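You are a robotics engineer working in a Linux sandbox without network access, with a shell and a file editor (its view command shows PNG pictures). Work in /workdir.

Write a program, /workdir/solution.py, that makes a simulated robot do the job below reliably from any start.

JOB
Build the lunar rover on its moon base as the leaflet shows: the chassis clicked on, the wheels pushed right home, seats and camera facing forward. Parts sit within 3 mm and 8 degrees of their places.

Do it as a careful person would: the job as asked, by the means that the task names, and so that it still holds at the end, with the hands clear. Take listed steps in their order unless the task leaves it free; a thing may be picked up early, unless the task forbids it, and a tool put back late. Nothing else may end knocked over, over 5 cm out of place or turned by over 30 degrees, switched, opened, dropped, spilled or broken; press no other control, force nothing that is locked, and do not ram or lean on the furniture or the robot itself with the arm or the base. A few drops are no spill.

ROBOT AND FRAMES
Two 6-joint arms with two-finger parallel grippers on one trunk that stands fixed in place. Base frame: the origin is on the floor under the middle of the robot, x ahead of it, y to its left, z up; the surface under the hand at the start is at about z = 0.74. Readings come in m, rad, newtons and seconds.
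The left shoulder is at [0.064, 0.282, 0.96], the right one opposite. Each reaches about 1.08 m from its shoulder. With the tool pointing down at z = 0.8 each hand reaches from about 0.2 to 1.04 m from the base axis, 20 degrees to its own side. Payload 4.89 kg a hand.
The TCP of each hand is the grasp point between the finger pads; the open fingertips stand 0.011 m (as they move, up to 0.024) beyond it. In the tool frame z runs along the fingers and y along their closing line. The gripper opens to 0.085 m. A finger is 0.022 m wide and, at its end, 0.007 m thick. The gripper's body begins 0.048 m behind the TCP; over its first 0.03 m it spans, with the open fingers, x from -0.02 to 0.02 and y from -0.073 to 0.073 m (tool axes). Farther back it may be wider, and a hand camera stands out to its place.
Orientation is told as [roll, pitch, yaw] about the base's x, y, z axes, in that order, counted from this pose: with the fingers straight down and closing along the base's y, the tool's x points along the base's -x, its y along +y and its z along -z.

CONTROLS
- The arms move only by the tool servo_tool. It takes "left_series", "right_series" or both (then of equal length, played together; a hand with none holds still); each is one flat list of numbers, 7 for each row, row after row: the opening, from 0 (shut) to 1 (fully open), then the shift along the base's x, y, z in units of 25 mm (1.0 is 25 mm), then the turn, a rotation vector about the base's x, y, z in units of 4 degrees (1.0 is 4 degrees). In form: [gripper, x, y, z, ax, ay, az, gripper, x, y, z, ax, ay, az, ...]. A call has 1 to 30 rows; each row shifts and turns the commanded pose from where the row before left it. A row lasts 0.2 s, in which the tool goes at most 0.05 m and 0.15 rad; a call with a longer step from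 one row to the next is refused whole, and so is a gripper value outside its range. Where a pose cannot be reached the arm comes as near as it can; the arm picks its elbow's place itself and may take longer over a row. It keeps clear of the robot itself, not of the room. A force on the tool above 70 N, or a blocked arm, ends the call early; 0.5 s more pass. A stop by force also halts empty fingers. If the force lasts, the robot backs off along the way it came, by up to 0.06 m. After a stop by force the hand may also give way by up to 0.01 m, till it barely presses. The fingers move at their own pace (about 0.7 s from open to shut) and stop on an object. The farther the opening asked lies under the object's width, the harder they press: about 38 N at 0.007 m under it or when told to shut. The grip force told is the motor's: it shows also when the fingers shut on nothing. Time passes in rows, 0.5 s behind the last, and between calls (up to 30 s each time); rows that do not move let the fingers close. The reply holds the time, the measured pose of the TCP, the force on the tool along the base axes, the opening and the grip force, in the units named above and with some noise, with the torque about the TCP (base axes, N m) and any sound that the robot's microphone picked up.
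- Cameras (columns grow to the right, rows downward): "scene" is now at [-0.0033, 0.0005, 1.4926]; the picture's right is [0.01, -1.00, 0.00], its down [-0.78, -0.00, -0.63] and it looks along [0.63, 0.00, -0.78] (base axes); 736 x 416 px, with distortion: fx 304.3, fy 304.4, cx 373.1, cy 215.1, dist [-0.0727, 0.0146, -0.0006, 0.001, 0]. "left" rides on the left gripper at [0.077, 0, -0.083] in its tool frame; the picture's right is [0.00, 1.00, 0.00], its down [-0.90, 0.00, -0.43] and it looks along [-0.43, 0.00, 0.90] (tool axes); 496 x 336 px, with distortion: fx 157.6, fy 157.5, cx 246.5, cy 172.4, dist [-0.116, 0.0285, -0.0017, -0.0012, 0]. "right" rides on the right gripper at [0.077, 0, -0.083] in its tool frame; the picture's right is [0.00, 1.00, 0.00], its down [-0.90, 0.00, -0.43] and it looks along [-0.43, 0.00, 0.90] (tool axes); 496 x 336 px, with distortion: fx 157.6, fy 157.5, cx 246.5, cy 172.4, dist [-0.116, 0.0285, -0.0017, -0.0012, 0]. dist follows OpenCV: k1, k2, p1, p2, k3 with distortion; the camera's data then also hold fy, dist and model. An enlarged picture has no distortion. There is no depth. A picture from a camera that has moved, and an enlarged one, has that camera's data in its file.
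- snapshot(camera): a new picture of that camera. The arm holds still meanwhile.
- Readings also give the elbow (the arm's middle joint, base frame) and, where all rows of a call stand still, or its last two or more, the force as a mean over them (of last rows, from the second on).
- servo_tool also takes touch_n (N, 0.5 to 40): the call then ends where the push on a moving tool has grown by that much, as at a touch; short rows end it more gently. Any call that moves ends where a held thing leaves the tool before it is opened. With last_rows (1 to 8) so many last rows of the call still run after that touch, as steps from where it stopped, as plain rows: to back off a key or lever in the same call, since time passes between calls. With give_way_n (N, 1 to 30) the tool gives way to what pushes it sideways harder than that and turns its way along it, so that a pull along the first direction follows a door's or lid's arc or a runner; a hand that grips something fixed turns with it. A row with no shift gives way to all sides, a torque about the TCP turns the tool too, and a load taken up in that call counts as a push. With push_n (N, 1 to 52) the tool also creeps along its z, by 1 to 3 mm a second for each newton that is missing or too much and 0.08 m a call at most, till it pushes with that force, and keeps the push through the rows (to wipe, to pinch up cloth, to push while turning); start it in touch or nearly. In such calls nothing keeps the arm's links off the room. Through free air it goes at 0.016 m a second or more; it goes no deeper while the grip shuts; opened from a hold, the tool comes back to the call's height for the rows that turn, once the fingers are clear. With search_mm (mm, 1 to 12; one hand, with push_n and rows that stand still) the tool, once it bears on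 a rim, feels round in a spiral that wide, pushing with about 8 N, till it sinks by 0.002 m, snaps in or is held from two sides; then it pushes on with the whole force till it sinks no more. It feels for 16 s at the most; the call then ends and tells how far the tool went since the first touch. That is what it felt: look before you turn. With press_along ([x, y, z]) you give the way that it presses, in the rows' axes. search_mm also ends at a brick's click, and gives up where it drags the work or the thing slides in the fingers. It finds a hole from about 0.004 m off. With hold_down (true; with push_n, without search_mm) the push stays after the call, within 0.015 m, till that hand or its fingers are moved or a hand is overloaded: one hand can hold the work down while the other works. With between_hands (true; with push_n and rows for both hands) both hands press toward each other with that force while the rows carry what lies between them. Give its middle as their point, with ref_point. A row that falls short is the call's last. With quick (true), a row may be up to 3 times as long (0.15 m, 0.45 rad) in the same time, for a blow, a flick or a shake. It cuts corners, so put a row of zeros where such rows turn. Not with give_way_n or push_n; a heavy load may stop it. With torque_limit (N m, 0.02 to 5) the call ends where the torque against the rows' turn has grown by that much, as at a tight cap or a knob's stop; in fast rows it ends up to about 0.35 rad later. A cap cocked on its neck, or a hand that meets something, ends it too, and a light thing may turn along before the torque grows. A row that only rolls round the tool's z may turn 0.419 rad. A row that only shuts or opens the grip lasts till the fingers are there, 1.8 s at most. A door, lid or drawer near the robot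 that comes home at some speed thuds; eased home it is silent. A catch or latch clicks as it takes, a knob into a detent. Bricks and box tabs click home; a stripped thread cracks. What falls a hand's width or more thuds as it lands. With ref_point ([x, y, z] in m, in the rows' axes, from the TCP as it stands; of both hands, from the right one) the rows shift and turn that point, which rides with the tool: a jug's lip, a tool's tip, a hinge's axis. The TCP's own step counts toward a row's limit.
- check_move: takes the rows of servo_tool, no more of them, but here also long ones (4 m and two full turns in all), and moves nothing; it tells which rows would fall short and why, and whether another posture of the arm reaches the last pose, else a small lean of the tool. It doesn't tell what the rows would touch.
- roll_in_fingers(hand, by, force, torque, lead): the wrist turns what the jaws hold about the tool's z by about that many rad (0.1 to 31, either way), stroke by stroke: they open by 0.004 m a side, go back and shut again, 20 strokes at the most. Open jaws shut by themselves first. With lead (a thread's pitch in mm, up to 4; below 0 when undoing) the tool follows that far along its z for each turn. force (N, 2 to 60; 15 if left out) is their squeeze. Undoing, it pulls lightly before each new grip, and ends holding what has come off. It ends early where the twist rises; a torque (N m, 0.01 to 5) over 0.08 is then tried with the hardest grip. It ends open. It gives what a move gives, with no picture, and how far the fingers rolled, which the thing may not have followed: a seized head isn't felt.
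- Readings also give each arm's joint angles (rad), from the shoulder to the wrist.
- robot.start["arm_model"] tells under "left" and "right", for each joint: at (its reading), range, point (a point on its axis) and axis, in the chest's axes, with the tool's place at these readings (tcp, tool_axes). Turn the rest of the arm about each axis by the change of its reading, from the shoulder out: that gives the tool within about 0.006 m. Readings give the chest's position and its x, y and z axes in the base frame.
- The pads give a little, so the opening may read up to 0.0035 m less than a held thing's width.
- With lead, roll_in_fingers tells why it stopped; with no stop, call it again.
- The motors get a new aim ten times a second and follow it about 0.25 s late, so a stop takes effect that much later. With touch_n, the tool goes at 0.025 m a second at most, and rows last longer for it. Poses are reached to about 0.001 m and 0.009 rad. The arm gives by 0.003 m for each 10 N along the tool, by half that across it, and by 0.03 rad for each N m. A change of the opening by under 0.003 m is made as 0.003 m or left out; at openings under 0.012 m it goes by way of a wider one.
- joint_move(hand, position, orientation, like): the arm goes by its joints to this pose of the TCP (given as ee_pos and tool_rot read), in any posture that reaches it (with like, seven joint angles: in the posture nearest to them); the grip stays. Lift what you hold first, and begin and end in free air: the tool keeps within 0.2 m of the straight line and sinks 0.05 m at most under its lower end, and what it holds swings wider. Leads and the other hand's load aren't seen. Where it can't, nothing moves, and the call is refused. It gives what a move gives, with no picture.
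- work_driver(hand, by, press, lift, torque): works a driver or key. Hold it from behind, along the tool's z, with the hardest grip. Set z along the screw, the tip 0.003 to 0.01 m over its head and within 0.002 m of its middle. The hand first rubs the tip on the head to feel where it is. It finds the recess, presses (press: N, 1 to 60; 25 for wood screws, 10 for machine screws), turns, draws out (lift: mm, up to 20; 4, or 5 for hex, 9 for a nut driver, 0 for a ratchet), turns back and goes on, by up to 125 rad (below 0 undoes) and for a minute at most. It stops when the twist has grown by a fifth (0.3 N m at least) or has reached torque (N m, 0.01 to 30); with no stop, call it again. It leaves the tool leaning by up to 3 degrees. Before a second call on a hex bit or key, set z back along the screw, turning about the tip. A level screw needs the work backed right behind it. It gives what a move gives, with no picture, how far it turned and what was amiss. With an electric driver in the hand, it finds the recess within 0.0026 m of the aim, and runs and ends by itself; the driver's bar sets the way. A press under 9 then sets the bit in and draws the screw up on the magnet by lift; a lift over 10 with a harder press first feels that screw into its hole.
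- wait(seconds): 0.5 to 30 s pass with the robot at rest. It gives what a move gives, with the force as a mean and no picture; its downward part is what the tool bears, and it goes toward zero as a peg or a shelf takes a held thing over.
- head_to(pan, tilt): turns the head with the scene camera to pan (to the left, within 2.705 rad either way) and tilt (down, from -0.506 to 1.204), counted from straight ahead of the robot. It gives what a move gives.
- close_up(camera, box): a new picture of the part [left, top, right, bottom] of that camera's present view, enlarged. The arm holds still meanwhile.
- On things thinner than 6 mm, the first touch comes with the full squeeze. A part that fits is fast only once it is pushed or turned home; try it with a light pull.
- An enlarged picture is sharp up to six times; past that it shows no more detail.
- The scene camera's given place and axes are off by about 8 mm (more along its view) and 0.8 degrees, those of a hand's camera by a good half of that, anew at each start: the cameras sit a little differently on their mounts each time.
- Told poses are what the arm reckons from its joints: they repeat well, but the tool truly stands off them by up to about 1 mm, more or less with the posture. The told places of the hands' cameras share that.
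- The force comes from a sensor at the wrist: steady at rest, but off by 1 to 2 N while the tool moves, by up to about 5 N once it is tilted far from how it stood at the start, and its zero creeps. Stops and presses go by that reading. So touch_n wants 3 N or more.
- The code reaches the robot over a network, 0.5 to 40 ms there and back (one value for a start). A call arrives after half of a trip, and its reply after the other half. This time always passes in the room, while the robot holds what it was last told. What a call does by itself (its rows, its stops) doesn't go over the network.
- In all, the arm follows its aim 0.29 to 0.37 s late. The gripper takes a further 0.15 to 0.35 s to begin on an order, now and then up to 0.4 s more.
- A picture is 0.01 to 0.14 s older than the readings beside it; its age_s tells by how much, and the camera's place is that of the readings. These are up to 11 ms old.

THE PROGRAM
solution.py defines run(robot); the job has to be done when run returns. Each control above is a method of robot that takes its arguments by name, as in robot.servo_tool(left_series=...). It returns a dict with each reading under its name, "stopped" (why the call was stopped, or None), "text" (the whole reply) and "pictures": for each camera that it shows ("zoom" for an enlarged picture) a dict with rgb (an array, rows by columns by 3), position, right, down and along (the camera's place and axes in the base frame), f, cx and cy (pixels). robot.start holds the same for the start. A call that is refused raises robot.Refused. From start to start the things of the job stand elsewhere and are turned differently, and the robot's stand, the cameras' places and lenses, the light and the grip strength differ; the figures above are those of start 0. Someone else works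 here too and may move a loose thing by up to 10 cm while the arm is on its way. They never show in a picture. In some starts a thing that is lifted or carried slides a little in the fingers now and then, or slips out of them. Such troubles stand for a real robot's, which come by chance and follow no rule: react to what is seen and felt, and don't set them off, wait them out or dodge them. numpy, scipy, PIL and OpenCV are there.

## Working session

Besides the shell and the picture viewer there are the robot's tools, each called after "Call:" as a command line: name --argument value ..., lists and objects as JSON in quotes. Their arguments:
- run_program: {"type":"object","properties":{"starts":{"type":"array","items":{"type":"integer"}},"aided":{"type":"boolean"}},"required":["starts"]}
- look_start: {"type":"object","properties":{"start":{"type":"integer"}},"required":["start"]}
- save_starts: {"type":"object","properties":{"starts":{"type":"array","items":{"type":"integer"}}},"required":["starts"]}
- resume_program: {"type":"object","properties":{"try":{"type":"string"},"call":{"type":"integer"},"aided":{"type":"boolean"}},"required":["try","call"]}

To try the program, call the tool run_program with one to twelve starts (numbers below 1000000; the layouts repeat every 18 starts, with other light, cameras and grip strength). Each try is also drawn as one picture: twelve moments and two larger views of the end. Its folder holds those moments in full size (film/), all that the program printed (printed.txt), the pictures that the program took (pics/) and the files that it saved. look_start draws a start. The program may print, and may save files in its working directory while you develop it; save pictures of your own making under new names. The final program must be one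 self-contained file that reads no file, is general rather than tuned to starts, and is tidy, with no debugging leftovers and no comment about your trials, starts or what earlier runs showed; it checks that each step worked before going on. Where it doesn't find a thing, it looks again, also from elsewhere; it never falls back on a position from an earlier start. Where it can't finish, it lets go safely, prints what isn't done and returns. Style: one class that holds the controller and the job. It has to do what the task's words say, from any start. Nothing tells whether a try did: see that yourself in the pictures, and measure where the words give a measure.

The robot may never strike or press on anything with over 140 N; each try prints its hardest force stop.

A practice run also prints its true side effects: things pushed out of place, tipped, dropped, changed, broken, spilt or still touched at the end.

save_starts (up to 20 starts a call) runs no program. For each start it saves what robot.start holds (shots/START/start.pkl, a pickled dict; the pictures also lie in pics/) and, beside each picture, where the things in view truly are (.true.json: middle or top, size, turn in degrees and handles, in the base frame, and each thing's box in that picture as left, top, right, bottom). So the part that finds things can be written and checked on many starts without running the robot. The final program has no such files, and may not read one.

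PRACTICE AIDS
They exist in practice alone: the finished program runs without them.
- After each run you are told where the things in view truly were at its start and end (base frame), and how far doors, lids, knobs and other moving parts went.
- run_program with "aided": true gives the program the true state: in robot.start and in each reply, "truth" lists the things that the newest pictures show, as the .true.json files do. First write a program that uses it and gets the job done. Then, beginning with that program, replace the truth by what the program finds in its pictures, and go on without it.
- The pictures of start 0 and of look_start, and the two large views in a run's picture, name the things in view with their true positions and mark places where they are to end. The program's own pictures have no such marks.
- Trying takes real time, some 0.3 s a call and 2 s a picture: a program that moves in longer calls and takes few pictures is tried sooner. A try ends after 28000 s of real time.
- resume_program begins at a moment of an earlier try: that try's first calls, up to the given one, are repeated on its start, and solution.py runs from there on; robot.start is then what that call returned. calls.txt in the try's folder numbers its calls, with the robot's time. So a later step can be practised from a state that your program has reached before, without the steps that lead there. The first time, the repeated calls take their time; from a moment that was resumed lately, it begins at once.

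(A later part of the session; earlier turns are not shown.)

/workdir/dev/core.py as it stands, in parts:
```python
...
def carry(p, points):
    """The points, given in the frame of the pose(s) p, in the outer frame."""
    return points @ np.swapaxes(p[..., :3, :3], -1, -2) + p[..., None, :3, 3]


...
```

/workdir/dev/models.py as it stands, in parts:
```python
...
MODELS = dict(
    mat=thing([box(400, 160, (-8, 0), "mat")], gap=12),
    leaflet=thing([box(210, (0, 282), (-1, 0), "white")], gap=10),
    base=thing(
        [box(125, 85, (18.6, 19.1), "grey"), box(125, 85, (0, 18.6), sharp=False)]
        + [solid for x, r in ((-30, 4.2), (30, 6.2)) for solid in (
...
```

Call:
run_program --starts '[7010,7012,7014,7015,7017,7019]'

```text
start 7010: the program ran to its end; ended at 967 s after 539 calls; force stops 0; side effects: none; picture: runs/043_start7010/film.png
truly, at the start (base frame, m): moon base middle [0.582, -0.05, 0.772], turned -90.0 degrees; rover wheel middle [0.447, -0.249, 0.772], turned -90.0 degrees; rover wheel middle [0.507, -0.249, 0.772], turned -90.0 degrees; rover wheel middle [0.447, -0.349, 0.772], turned -90.0 degrees; rover wheel middle [0.507, -0.349, 0.772], turned -90.0 degrees; rover seat middle [0.483, 0.3, 0.767], turned -106.0 degrees; rover seat middle [0.423, 0.302, 0.767], turned 31.0 degrees; control console middle [0.513, 0.348, 0.763], turned -3.0 degrees; sample chest middle [0.463, 0.213, 0.758], turned 24.0 degrees; rover camera middle [0.499, 0.159, 0.767], turned -141.0 degrees; battery block middle [0.39, 0.114, 0.76], turned -93.0 degrees; solar roof middle [0.714, -0.308, 0.755], turned -175.0 degrees; aerial mast middle [0.71, -0.106, 0.784], turned 52.0 degrees; aerial dish middle [0.473, -0.48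, 0.756], turned -151.0 degrees; rover chassis middle [0.622, 0.22, 0.76], turned -87.0 degrees; folded blue t-shirt middle [0.787, 0.54, 0.771], turned -89.0 degrees
truly, at the end (base frame, m): moon base middle [0.582, -0.05, 0.772], turned -90.0 degrees; rover wheel middle [0.625, 0.014, 0.793], turned -90.0 degrees; rover wheel middle [0.538, 0.014, 0.793], turned -90.0 degrees; rover wheel middle [0.625, -0.114, 0.793], turned -90.0 degrees; rover wheel middle [0.539, -0.114, 0.793], turned -90.0 degrees; rover seat middle [0.567, -0.059, 0.819], turned -90.0 degrees; rover seat middle [0.596, -0.059, 0.819], turned -90.0 degrees; control console middle [0.582, -0.027, 0.815], turned -90.0 degrees; sample chest middle [0.582, 0.005, 0.81], turned -90.0 degrees; rover camera middle [0.581, 0.042, 0.819], turned -90.0 degrees; battery block middle [0.582, -0.102, 0.815], turned -90.0 degrees; solar roof middle [0.581, -0.102, 0.829], turned -89.0 degrees; aerial mast middle [0.582, -0.138, 0.836], turned 131.0 degrees; aerial dish middle [0.582, -0.138, 0.877], turned -31.0 degrees; rover chassis middle [0.582, -0.05, 0.8], turned -90.0 degrees
The rover is built.

start 7012: the program ran to its end; ended at 951 s after 510 calls; force stops 0; side effects: none; picture: runs/043_start7012/film.png
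truly, at the start (base frame, m): moon base middle [0.665, -0.02, 0.772], turned 7.0 degrees; rover wheel middle [0.535, -0.274, 0.772], turned -89.0 degrees; rover wheel middle [0.594, -0.273, 0.772], turned -89.0 degrees; rover wheel middle [0.536, -0.374, 0.772], turned -89.0 degrees; rover wheel middle [0.596, -0.373, 0.772], turned -89.0 degrees; rover seat middle [0.608, 0.273, 0.767], turned -54.0 degrees; rover seat middle [0.551, 0.302, 0.767], turned 55.0 degrees; control console middle [0.545, 0.246, 0.763], turned -32.0 degrees; sample chest middle [0.627, 0.31, 0.758], turned 131.0 degrees; rover camera middle [0.584, 0.122, 0.767], turned -83.0 degrees; battery block middle [0.489, 0.208, 0.763], turned -22.0 degrees; solar roof middle [0.492, -0.415, 0.755], turned 164.0 degrees; aerial mast middle [0.528, -0.196, 0.784], turned -96.0 degrees; aerial dish middle [0.731, -0.486, 0.757], turned -130.0 degrees; rover chassis middle [0.766, 0.245, 0.76], turned -158.0 degrees; folded blue t-shirt middle [0.887, 0.49, 0.771], turned -89.0 degrees
truly, at the end (base frame, m): moon base middle [0.665, -0.02, 0.772], turned 7.0 degrees; rover wheel middle [0.596, 0.015, 0.793], turned 7.0 degrees; rover wheel middle [0.606, -0.071, 0.793], turned 7.0 degrees; rover wheel middle [0.723, 0.031, 0.793], turned 7.0 degrees; rover wheel middle [0.733, -0.055, 0.793], turned 7.0 degrees; rover seat middle [0.675, -0.033, 0.819], turned 7.0 degrees; rover seat middle [0.671, -0.004, 0.819], turned 7.0 degrees; control console middle [0.642, -0.023, 0.815], turned 7.0 degrees; sample chest middle [0.61, -0.027, 0.81], turned -173.0 degrees; rover camera middle [0.573, -0.031, 0.819], turned 8.0 degrees; battery block middle [0.716, -0.013, 0.815], turned 7.0 degrees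; solar roof middle [0.716, -0.013, 0.829], turned -173.0 degrees; aerial mast middle [0.752, -0.009, 0.836], turned -101.0 degrees; aerial dish middle [0.752, -0.009, 0.877], turned 172.0 degrees; rover chassis middle [0.665, -0.02, 0.8], turned 7.0 degrees
The rover is built.

start 7014: the program ran to its end; ended at 1017 s after 549 calls; force stops 0; side effects: none; picture: runs/043_start7014/film.png
truly, at the start (base frame, m): moon base middle [0.732, 0.094, 0.772], turned 170.0 degrees; rover wheel middle [0.597, -0.149, 0.772], turned -90.0 degrees; rover wheel middle [0.657, -0.149, 0.772], turned -90.0 degrees; rover wheel middle [0.597, -0.249, 0.772], turned -90.0 degrees; rover wheel middle [0.657, -0.249, 0.772], turned -90.0 degrees; rover seat middle [0.637, 0.474, 0.752], turned 172.0 degrees; rover seat middle [0.584, 0.449, 0.767], turned -165.0 degrees; control console middle [0.696, 0.31, 0.763], turned -55.0 degrees; sample chest middle [0.57, 0.342, 0.758], turned 149.0 degrees; rover camera middle [0.651, 0.246, 0.767], turned -84.0 degrees; battery block middle [0.565, 0.244, 0.763], turned 176.0 degrees; solar roof middle [0.689, -0.07, 0.755], turned -130.0 degrees; aerial mast middle [0.538, -0.328, 0.776], turned -172.0 degrees; aerial dish middle [0.836, -0.223, 0.763], turned 154.0 degrees; rover chassis middle [0.781, 0.417, 0.76], turned -173.0 degrees; rover board middle [0.712, 0.05, 0.748], turned -90.0 degrees
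truly, at the end (base frame, m): moon base middle [0.732, 0.094, 0.772], turned 170.0 degrees; rover wheel middle [0.787, 0.04, 0.793], turned -10.0 degrees; rover wheel middle [0.803, 0.125, 0.793], turned 170.0 degrees; rover wheel middle [0.661, 0.063, 0.793], turned -10.0 degrees; rover wheel middle [0.677, 0.148, 0.793], turned -10.0 degrees; rover seat middle [0.72, 0.081, 0.819], turned 170.0 degrees; rover seat middle [0.726, 0.11, 0.819], turned 171.0 degrees; control console middle [0.754, 0.09, 0.815], turned 170.0 degrees; sample chest middle [0.786, 0.084, 0.81], turned 170.0 degrees; rover camera middle [0.823, 0.078, 0.819], turned 171.0 degrees; battery block middle [0.681, 0.104, 0.815], turned 170.0 degrees; solar roof middle [0.68, 0.104, 0.829], turned 170.0 degrees; aerial mast middle [0.645, 0.109, 0.836], turned 178.0 degrees; aerial dish middle [0.645, 0.109, 0.877], turned 173.0 degrees; rover chassis middle [0.732, 0.094, 0.8], turned 170.0 degrees
The rover is built.

start 7015: the program ran to its end; ended at 989 s after 538 calls; force stops 0; side effects: none; picture: runs/043_start7015/film.png
truly, at the start (base frame, m): moon base middle [0.632, 0.05, 0.772], turned -90.0 degrees; rover wheel middle [0.497, -0.149, 0.772], turned -90.0 degrees; rover wheel middle [0.557, -0.149, 0.772], turned -90.0 degrees; rover wheel middle [0.497, -0.249, 0.772], turned -90.0 degrees; rover wheel middle [0.557, -0.249, 0.772], turned -90.0 degrees; rover seat middle [0.567, 0.4, 0.767], turned -82.0 degrees; rover seat middle [0.496, 0.36, 0.767], turned 88.0 degrees; control console middle [0.503, 0.319, 0.763], turned 170.0 degrees; sample chest middle [0.568, 0.449, 0.758], turned 37.0 degrees; rover camera middle [0.576, 0.221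, 0.767], turned -4.0 degrees; battery block middle [0.443, 0.058, 0.761], turned -98.0 degrees; solar roof middle [0.756, -0.22, 0.755], turned -160.0 degrees; aerial mast middle [0.75, -0.14, 0.784], turned -73.0 degrees; aerial dish middle [0.613, -0.27, 0.763], turned -149.0 degrees; rover chassis middle [0.672, 0.32, 0.76], turned -87.0 degrees; rover board middle [0.612, 0.05, 0.748], turned -90.0 degrees
truly, at the end (base frame, m): moon base middle [0.632, 0.05, 0.772], turned -90.0 degrees; rover wheel middle [0.675, 0.113, 0.793], turned -90.0 degrees; rover wheel middle [0.589, 0.114, 0.793], turned -90.0 degrees; rover wheel middle [0.675, -0.015, 0.793], turned -90.0 degrees; rover wheel middle [0.588, -0.014, 0.793], turned -90.0 degrees; rover seat middle [0.646, 0.041, 0.819], turned -90.0 degrees; rover seat middle [0.617, 0.041, 0.819], turned -90.0 degrees; control console middle [0.632, 0.072, 0.815], turned -90.0 degrees; sample chest middle [0.632, 0.104, 0.81], turned -90.0 degrees; rover camera middle [0.632, 0.142, 0.819], turned -90.0 degrees; battery block middle [0.632, -0.002, 0.815], turned -90.0 degrees; solar roof middle [0.632, -0.003, 0.829], turned -90.0 degrees; aerial mast middle [0.631, -0.038, 0.836], turned 2.0 degrees; aerial dish middle [0.631, -0.038, 0.877], turned -119.0 degrees; rover chassis middle [0.632, 0.05, 0.8], turned -90.0 degrees
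The rover is built.

start 7017: the program ran to its end; ended at 992 s after 525 calls; force stops 0; side effects: none; picture: runs/043_start7017/film.png
truly, at the start (base frame, m): moon base middle [0.557, -0.032, 0.772], turned 81.0 degrees; rover wheel middle [0.397, -0.249, 0.772], turned -90.0 degrees; rover wheel middle [0.457, -0.249, 0.772], turned -90.0 degrees; rover wheel middle [0.397, -0.349, 0.772], turned -90.0 degrees; rover wheel middle [0.457, -0.349, 0.772], turned -90.0 degrees; rover seat middle [0.448, 0.367, 0.759], turned -31.0 degrees; rover seat middle [0.394, 0.334, 0.767], turned -32.0 degrees; control console middle [0.512, 0.352, 0.763], turned 104.0 degrees; sample chest middle [0.446, 0.218, 0.758], turned -1.0 degrees; rover camera middle [0.45, 0.172, 0.767], turned -10.0 degrees; battery block middle [0.396, 0.105, 0.763], turned 7.0 degrees; solar roof middle [0.639, -0.36, 0.755], turned 52.0 degrees; aerial mast middle [0.382, -0.047, 0.784], turned -55.0 degrees; aerial dish middle [0.334, -0.175, 0.755], turned -60.0 degrees; rover chassis middle [0.572, 0.22, 0.76], turned -87.0 degrees; rover leaflet middle [0.799, 0.058, 0.873], turned -89.0 degrees
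truly, at the end (base frame, m): moon base middle [0.557, -0.032, 0.772], turned 81.0 degrees; rover wheel middle [0.505, -0.089, 0.793], turned -99.0 degrees; rover wheel middle [0.59, -0.102, 0.793], turned -99.0 degrees; rover wheel middle [0.524, 0.038, 0.793], turned -99.0 degrees; rover wheel middle [0.61, 0.025, 0.793], turned -99.0 degrees; rover seat middle [0.544, -0.021, 0.819], turned 81.0 degrees; rover seat middle [0.573, -0.026, 0.819], turned 81.0 degrees; control console middle [0.553, -0.054, 0.815], turned 81.0 degrees; sample chest middle [0.549, -0.086, 0.81], turned 81.0 degrees; rover camera middle [0.543, -0.123, 0.819], turned 81.0 degrees; battery block middle [0.565, 0.02, 0.815], turned -99.0 degrees; solar roof middle [0.565, 0.02, 0.829], turned 81.0 degrees; aerial mast middle [0.571, 0.055, 0.836], turned -10.0 degrees; aerial dish middle [0.571, 0.055, 0.877], turned -23.0 degrees; rover chassis middle [0.557, -0.032, 0.8], turned 81.0 degrees
The rover is built.

start 7019: the program ran to its end; ended at 957 s after 518 calls; force stops 0; side effects: none; picture: runs/043_start7019/film.png
truly, at the start (base frame, m): moon base middle [0.672, -0.114, 0.772], turned -91.0 degrees; rover wheel middle [0.533, -0.31, 0.772], turned -91.0 degrees; rover wheel middle [0.593, -0.312, 0.772], turned -91.0 degrees; rover wheel middle [0.531, -0.41, 0.772], turned -91.0 degrees; rover wheel middle [0.591, -0.412, 0.772], turned -91.0 degrees; rover seat middle [0.573, 0.316, 0.752], turned -136.0 degrees; rover seat middle [0.556, 0.22, 0.767], turned -78.0 degrees; control console middle [0.589, 0.14, 0.763], turned 7.0 degrees; sample chest middle [0.611, 0.23, 0.758], turned 109.0 degrees; rover camera middle [0.595, 0.084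, 0.767], turned -85.0 degrees; battery block middle [0.512, -0.03, 0.763], turned 97.0 degrees; solar roof middle [0.504, -0.505, 0.755], turned 114.0 degrees; aerial mast middle [0.787, -0.379, 0.784], turned -138.0 degrees; aerial dish middle [0.768, -0.473, 0.763], turned -89.0 degrees; rover chassis middle [0.717, 0.155, 0.76], turned -88.0 degrees; rover board middle [0.652, -0.114, 0.748], turned -91.0 degrees
truly, at the end (base frame, m): moon base middle [0.671, -0.114, 0.772], turned -91.0 degrees; rover wheel middle [0.715, -0.051, 0.793], turned -91.0 degrees; rover wheel middle [0.628, -0.05, 0.793], turned -91.0 degrees; rover wheel middle [0.713, -0.179, 0.793], turned -91.0 degrees; rover wheel middle [0.627, -0.178, 0.793], turned -91.0 degrees; rover seat middle [0.685, -0.123, 0.819], turned -91.0 degrees; rover seat middle [0.656, -0.123, 0.819], turned -91.0 degrees; control console middle [0.671, -0.092, 0.815], turned -91.0 degrees; sample chest middle [0.671, -0.059, 0.81], turned 89.0 degrees; rover camera middle [0.672, -0.022, 0.819], turned -91.0 degrees; battery block middle [0.67, -0.166, 0.815], turned 89.0 degrees; solar roof middle [0.671, -0.166, 0.829], turned -91.0 degrees; aerial mast middle [0.67, -0.202, 0.836], turned -43.0 degrees; aerial dish middle [0.67, -0.202, 0.877], turned -60.0 degrees; rover chassis middle [0.671, -0.114, 0.8], turned -91.0 degrees
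The rover is built.
```

View /workdir/runs/042_start7006/film.png

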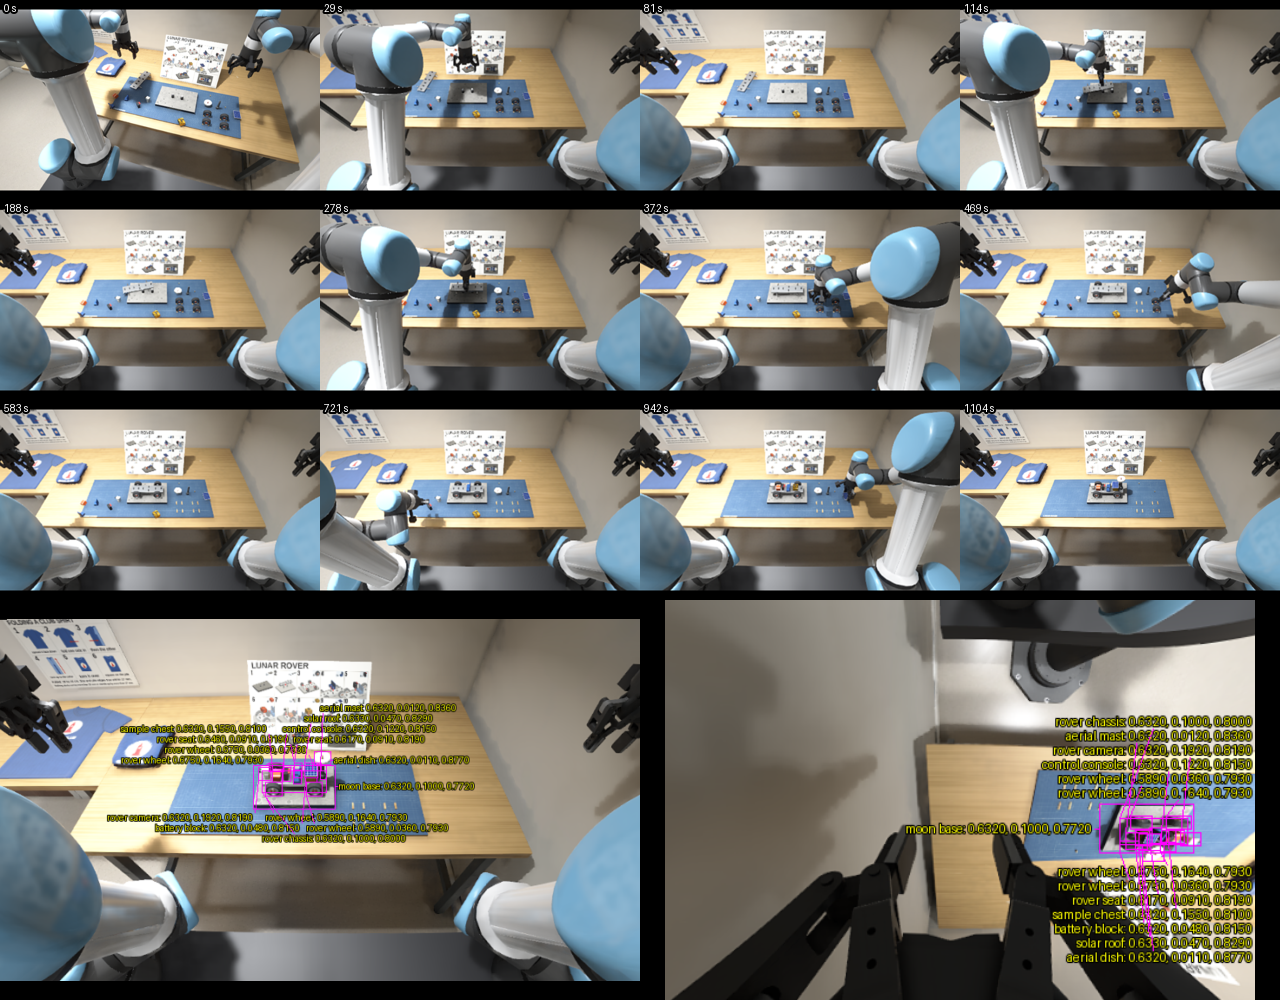

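```bash
cd /workdir; ls runs/042_start7006 | head -20; grep -n -A22 '^STEPS' solution.py | head -50; for d in runs/042_* runs/043_*; do echo "$d: $(cat $d/printed.txt | tr '\n' '|')"; done; md5sum solution.py
```

```text
calls.txt
film
film.png
pics
printed.txt
solution.py
710:STEPS = [
711-    place("chassis", "chassis", (0, 0, 0), depth=8),
712-    *[place(f"{end} {hand} wheel", "wheel", (x, 43 * side, 6), -side * EY, 18.5, turn(np.pi / 2 * EX))
713-      for end, x in zip(("front", "rear"), AXLES) for hand, side in zip(("left", "right"), SIDES)],
714-    *[place(f"{hand} seat", "seat", (9, 14.5 * side, 12)) for hand, side in zip(("left", "right"), SIDES)],
715-    place("console", "console", (-26, 0, 12)),
716-    place("chest", "chest", (-55, 0, 12)),
717-    place("camera", "camera", (-86, 0, 12)),
718-    place("battery", "battery", (52, 0, 12)),
719-    place("roof", "roof", (52, 0, 34), on="battery"),
720-    place("mast", "mast", (88, 0, 12), depth=11.5),
721-    place("dish", "dish", (88, 0, 74), depth=9.5, on="mast"),
722-]
723-
724-
725-# ---------------------------------------------------------------- the hand and the arm
726-
727-OPEN = 0.085
728-DOWN = np.diag([-1.0, 1.0, -1.0])
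729-PICK_SPARE, RELEASE_SPARE, SQUEEZE = 8 * MM, 4 * MM, 3 * MM
730-
731-
732-def fingertip(width):
runs/042_start7002: The rover is built.|
runs/042_start7004: The rover is built.|
runs/042_start7006: Setback: the chassis slipped out of the fingers|Setback: the chassis can't be gripped where it lies|The rover is built.|
runs/042_start7007: Setback: the camera isn't where it was|The rover is built.|
runs/042_start7008: Setback: the chassis slipped out of the fingers|The rover is built.|
runs/042_start7009: The rover is built.|
runs/043_start7010: The rover is built.|
runs/043_start7012: The rover is built.|
runs/043_start7014: The rover is built.|
runs/043_start7015: The rover is built.|
runs/043_start7017: The rover is built.|
runs/043_start7019: The rover is built.|
d0a3b4ea793cc7b8704f809bd28f9de5  solution.py
```

```bash
cd /workdir; cat > /tmp/chk.py <<'EOF'
import numpy as np
# order: base, 4 wheels, 2 seats, console, chest, camera, battery, roof, mast, dish, chassis  (x y z turn)
E={
7002:"651 -18 772 -95;699 42 793 -95;613 49 793 -94;689 -85 793 -95;603 -78 793 -95;664 -28 819 -95;636 -26 819 -95;653 4 815 -95;656 37 810 -95;658 74 819 -95;647 -70 815 -94;647 -70 829 86;644 -106 836 93;644 -106 877 70;651 -18 800 -95",
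7004:"641 -52 772 -175;709 -90 793 5;702 -4 793 5;581 -101 793 -175;574 -14 793 5;634 -67 819 -176;631 -39 819 -176;663 -50 815 -176;696 -48 810 4;734 -45 819 -176;590 -57 815 -176;590 -57 829 4;554 -59 836 -127;553 -59 877 -140;641 -52 800 -175",
7006:"632 100 772 -90;675 164 793 -90;589 164 793 -90;675 36 793 -90;589 36 793 -90;617 91 819 -90;646 91 819 -90;632 122 815 -91;632 155 810 -90;632 192 819 -90;632 48 815 90;633 47 829 90;632 12 836 -11;632 11 877 144;632 100 800 -90",
7007:"567 63 772 -92;612 126 793 -92;526 128 793 -92;608 -2 793 -92;522 0 793 -92;581 54 819 -92;552 55 819 -92;567 86 815 -91;568 118 810 -92;569 156 819 -92;565 11 815 89;565 12 829 89;564 -25 836 -40;564 -25 877 -172;567 63 800 -92",
7008:"654 34 772 -90;697 98 793 -90;611 98 793 -90;697 -30 793 -90;610 -30 793 -90;639 25 819 -90;668 25 819 -90;654 57 815 -90;654 89 810 90;654 127 819 -91;654 -18 815 -90;653 -17 829 -90;654 -54 836 86;653 -54 877 -120;654 34 800 -90",
7009:"681 0 772 -90;723 65 793 -90;637 64 793 -90;725 -63 793 -90;638 -64 793 -90;666 -9 819 -90;695 -9 819 -89;680 22 815 -91;680 55 810 -90;680 93 819 -90;682 -52 815 91;682 -51 829 -89;681 -88 836 109;681 -88 877 115;681 0 800 -90",
7010:"582 -50 772 -90;625 14 793 -90;538 14 793 -90;625 -114 793 -90;539 -114 793 -90;567 -59 819 -90;596 -59 819 -90;582 -27 815 -90;582 5 810 -90;581 42 819 -90;582 -102 815 -90;581 -102 829 -89;582 -138 836 131;582 -138 877 -31;582 -50 800 -90",
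7012:"665 -20 772 7;596 15 793 7;606 -71 793 7;723 31 793 7;733 -55 793 7;675 -33 819 7;671 -4 819 7;642 -23 815 7;610 -27 810 -173;573 -31 819 8;716 -13 815 7;716 -13 829 -173;752 -9 836 -101;752 -9 877 172;665 -20 800 7",
7014:"732 94 772 170;787 40 793 -10;803 125 793 170;661 63 793 -10;677 148 793 -10;720 81 819 170;726 110 819 171;754 90 815 170;786 84 810 170;823 78 819 171;681 104 815 170;680 104 829 170;645 109 836 178;645 109 877 173;732 94 800 170",
7015:"632 50 772 -90;675 113 793 -90;589 114 793 -90;675 -15 793 -90;588 -14 793 -90;646 41 819 -90;617 41 819 -90;632 72 815 -90;632 104 810 -90;632 142 819 -90;632 -2 815 -90;632 -3 829 -90;631 -38 836 2;631 -38 877 -119;632 50 800 -90",
7017:"557 -32 772 81;505 -89 793 -99;590 -102 793 -99;524 38 793 -99;610 25 793 -99;544 -21 819 81;573 -26 819 81;553 -54 815 81;549 -86 810 81;543 -123 819 81;565 20 815 -99;565 20 829 81;571 55 836 -10;571 55 877 -23;557 -32 800 81",
7019:"671 -114 772 -91;715 -51 793 -91;628 -50 793 -91;713 -179 793 -91;627 -178 793 -91;685 -123 819 -91;656 -123 819 -91;671 -92 815 -91;671 -59 810 89;672 -22 819 -91;670 -166 815 89;671 -166 829 -91;670 -202 836 -43;670 -202 877 -60;671 -114 800 -91"}
import sys; sys.path.insert(0,'/workdir'); import solution as S
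kinds=['wheel']*4+['seat']*2+['console','chest','camera','battery','roof','mast','dish','chassis']
for s,t in E.items():
    a=np.array([[float(v) for v in r.split()] for r in t.split(';')]); b=a[0]; th=np.radians(b[3])
    R=np.array([[np.cos(th),-np.sin(th)],[np.sin(th),np.cos(th)]]); d=[];w=[]
    for k,r in zip(kinds,a[1:]):
        q=np.r_[(r[:2]-b[:2])@R, r[2]-748]
        d.append(min(np.linalg.norm(q-1000*S.carry(st.home,S.MODELS[k].middle[None])[0]) for st in S.STEPS if st.kind==k))
        per={'wheel':180,'chest':180,'battery':180,'roof':180}.get(k,360)
        w.append(0 if k in('mast','dish') else abs((r[3]-b[3]+per/2)%per-per/2))
    print(s,'max mm %.1f (%s)'%(max(d),kinds[int(np.argmax(d))]),'max deg',max(w), np.round(d,1))
EOF
python /tmp/chk.py
```

```text
7002 max mm 1.6 (wheel) max deg 1.0 [1.2 1.6 1.6 1.2 0.9 0.6 0.2 0.3 1.1 0.6 0.6 0.8 0.9 0.2]
7004 max mm 1.6 (wheel) max deg 1.0 [1.3 1.2 1.2 1.6 0.9 0.9 0.2 0.8 1.4 1.  0.9 1.  0.9 0.2]
7006 max mm 1.4 (roof) max deg 1.0 [1.1 1.1 1.1 1.1 0.7 0.7 0.3 0.  0.5 0.2 1.4 0.3 1.1 0.2]
7007 max mm 1.4 (camera) max deg 1.0 [1.  1.3 1.3 1.  0.7 0.7 1.1 0.9 1.4 0.3 1.  0.3 0.4 0.2]
7008 max mm 1.5 (wheel) max deg 1.0 [1.1 1.1 1.1 1.5 0.7 0.7 0.7 0.  0.5 0.2 1.4 0.3 1.1 0.2]
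7009 max mm 2.0 (wheel) max deg 1.0 [1.5 1.5 2.  1.1 0.7 0.7 1.  1.  1.1 1.  1.4 0.3 0.4 0.2]
7010 max mm 1.5 (wheel) max deg 1.0 [1.1 1.5 1.1 1.1 0.7 0.7 0.7 0.  1.1 0.2 1.  0.3 0.4 0.2]
7012 max mm 1.5 (wheel) max deg 1.0 [1.  1.2 1.3 1.5 0.9 1.4 1.  0.5 0.4 0.9 0.9 0.5 0.6 0.2]
7014 max mm 1.5 (wheel) max deg 1.0 [1.5 1.  1.  1.5 0.8 0.6 0.2 0.5 0.2 1.  1.3 0.5 0.6 0.2]
7015 max mm 1.7 (wheel) max deg 0.0 [1.7 1.1 1.2 1.5 0.7 0.7 0.3 1.  0.5 0.2 1.  1.  1.1 0.2]
7017 max mm 1.2 (wheel) max deg 0.0 [1.1 1.2 1.2 1.1 0.5 0.8 0.5 0.7 0.6 0.7 0.7 0.4 0.5 0.2]
7019 max mm 1.9 (wheel) max deg 0.0 [1.2 1.9 1.  1.1 0.7 0.7 0.5 1.  0.8 0.3 0.9 0.6 0.7 0.2]
```

View /workdir/runs/042_start7007/film.png

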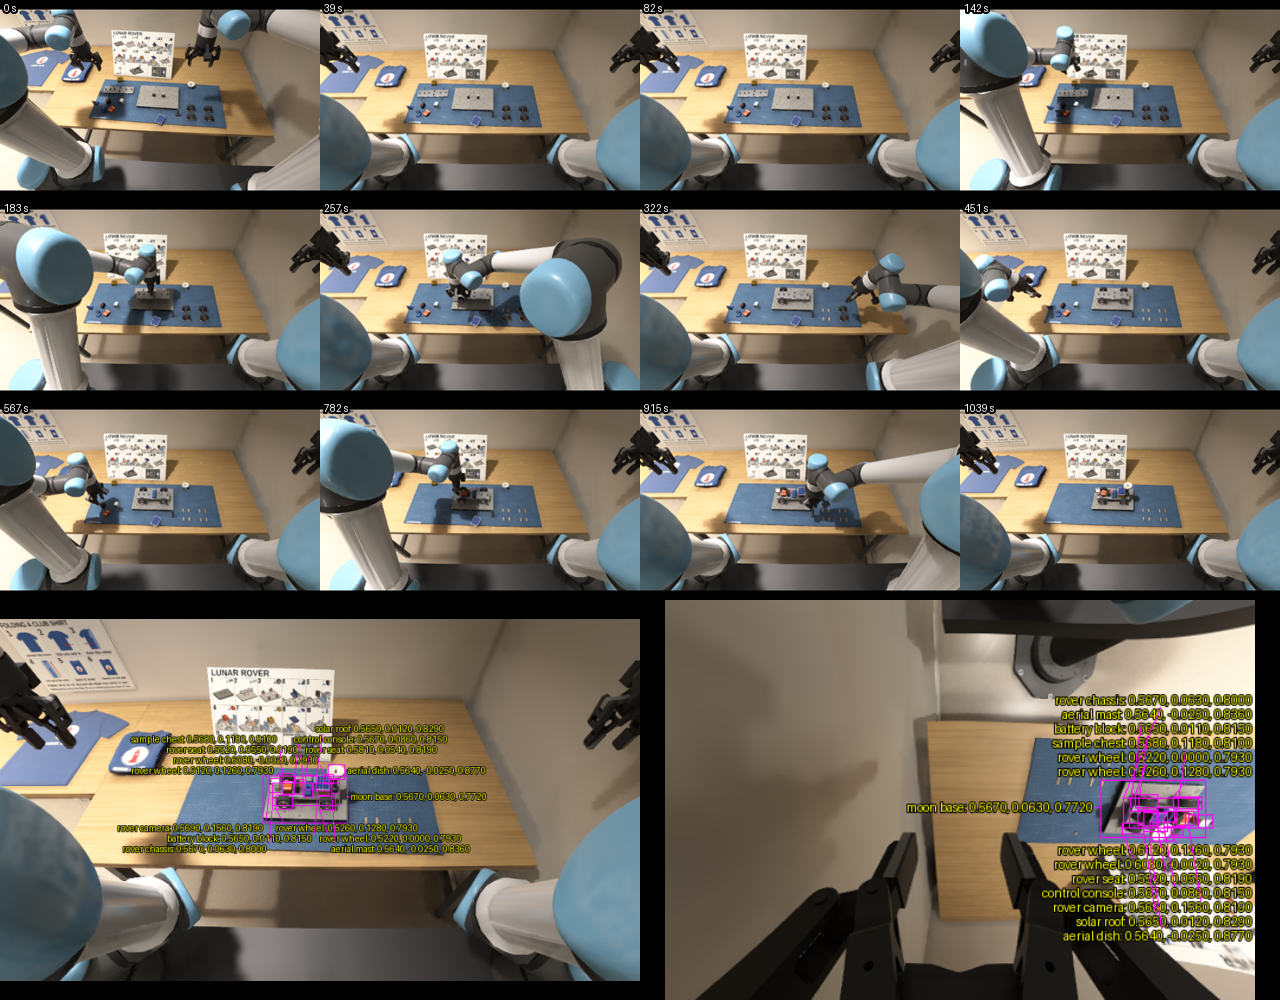

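View /workdir/runs/042_start7008/film.png

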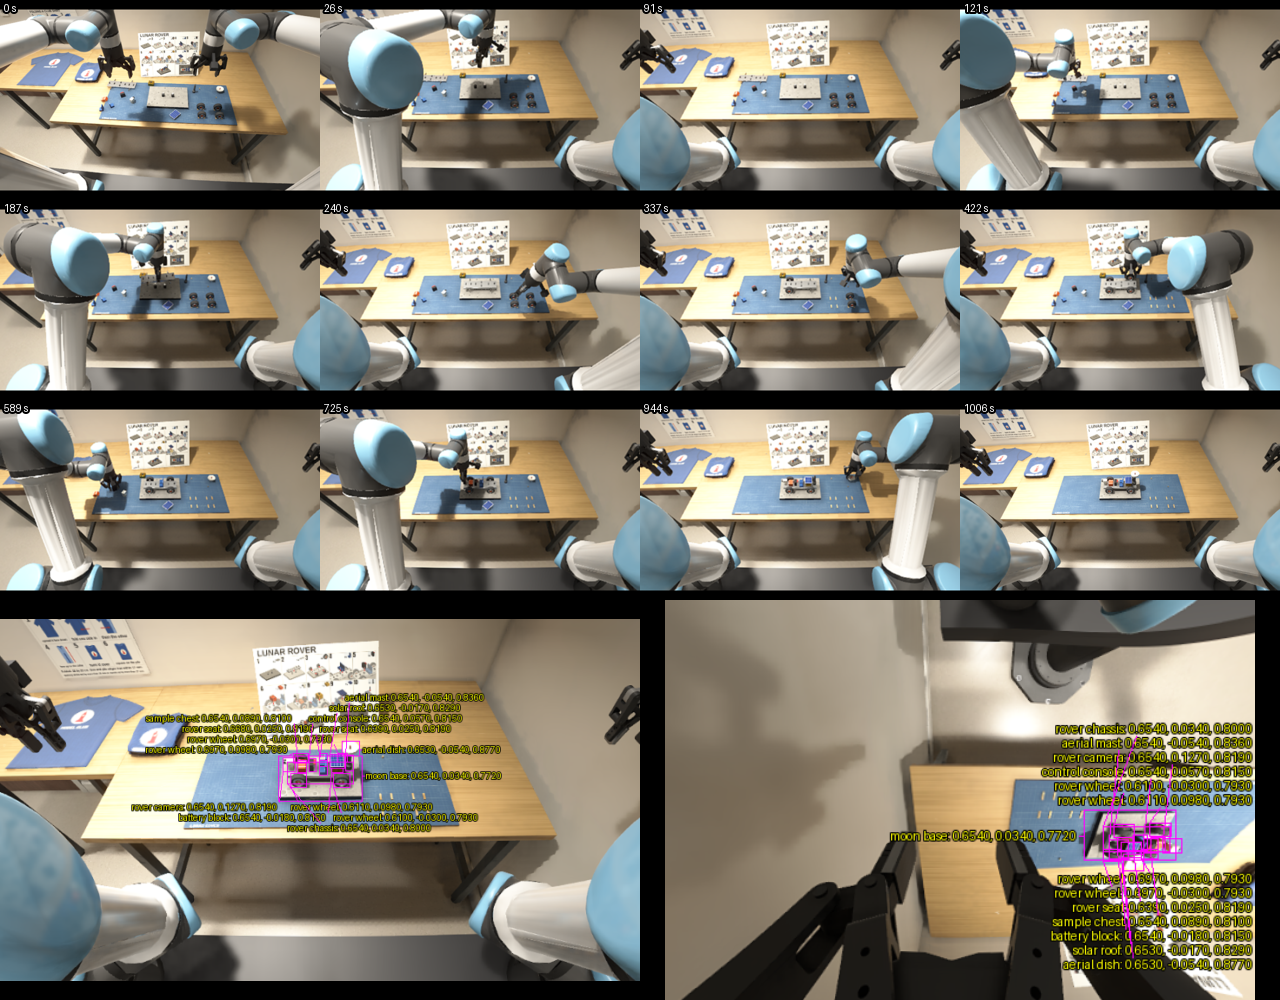

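```bash
cd /workdir; cmp solution.py runs/043_start7019/solution.py && cmp solution.py runs/042_start7002/solution.py && echo same; head -3 runs/042_start7007/calls.txt | cut -c1-200; ls runs/042_start7007/pics | wc -l; grep -n -i 'head_to' runs/042_start7007/calls.txt | cut -c1-120
```

```text
same
1 2.3 s servo_tool
2 5.8 s servo_tool
3 6.8 s servo_tool
380
4:4 7.9 s head_to
366:366 666.6 s head_to
```

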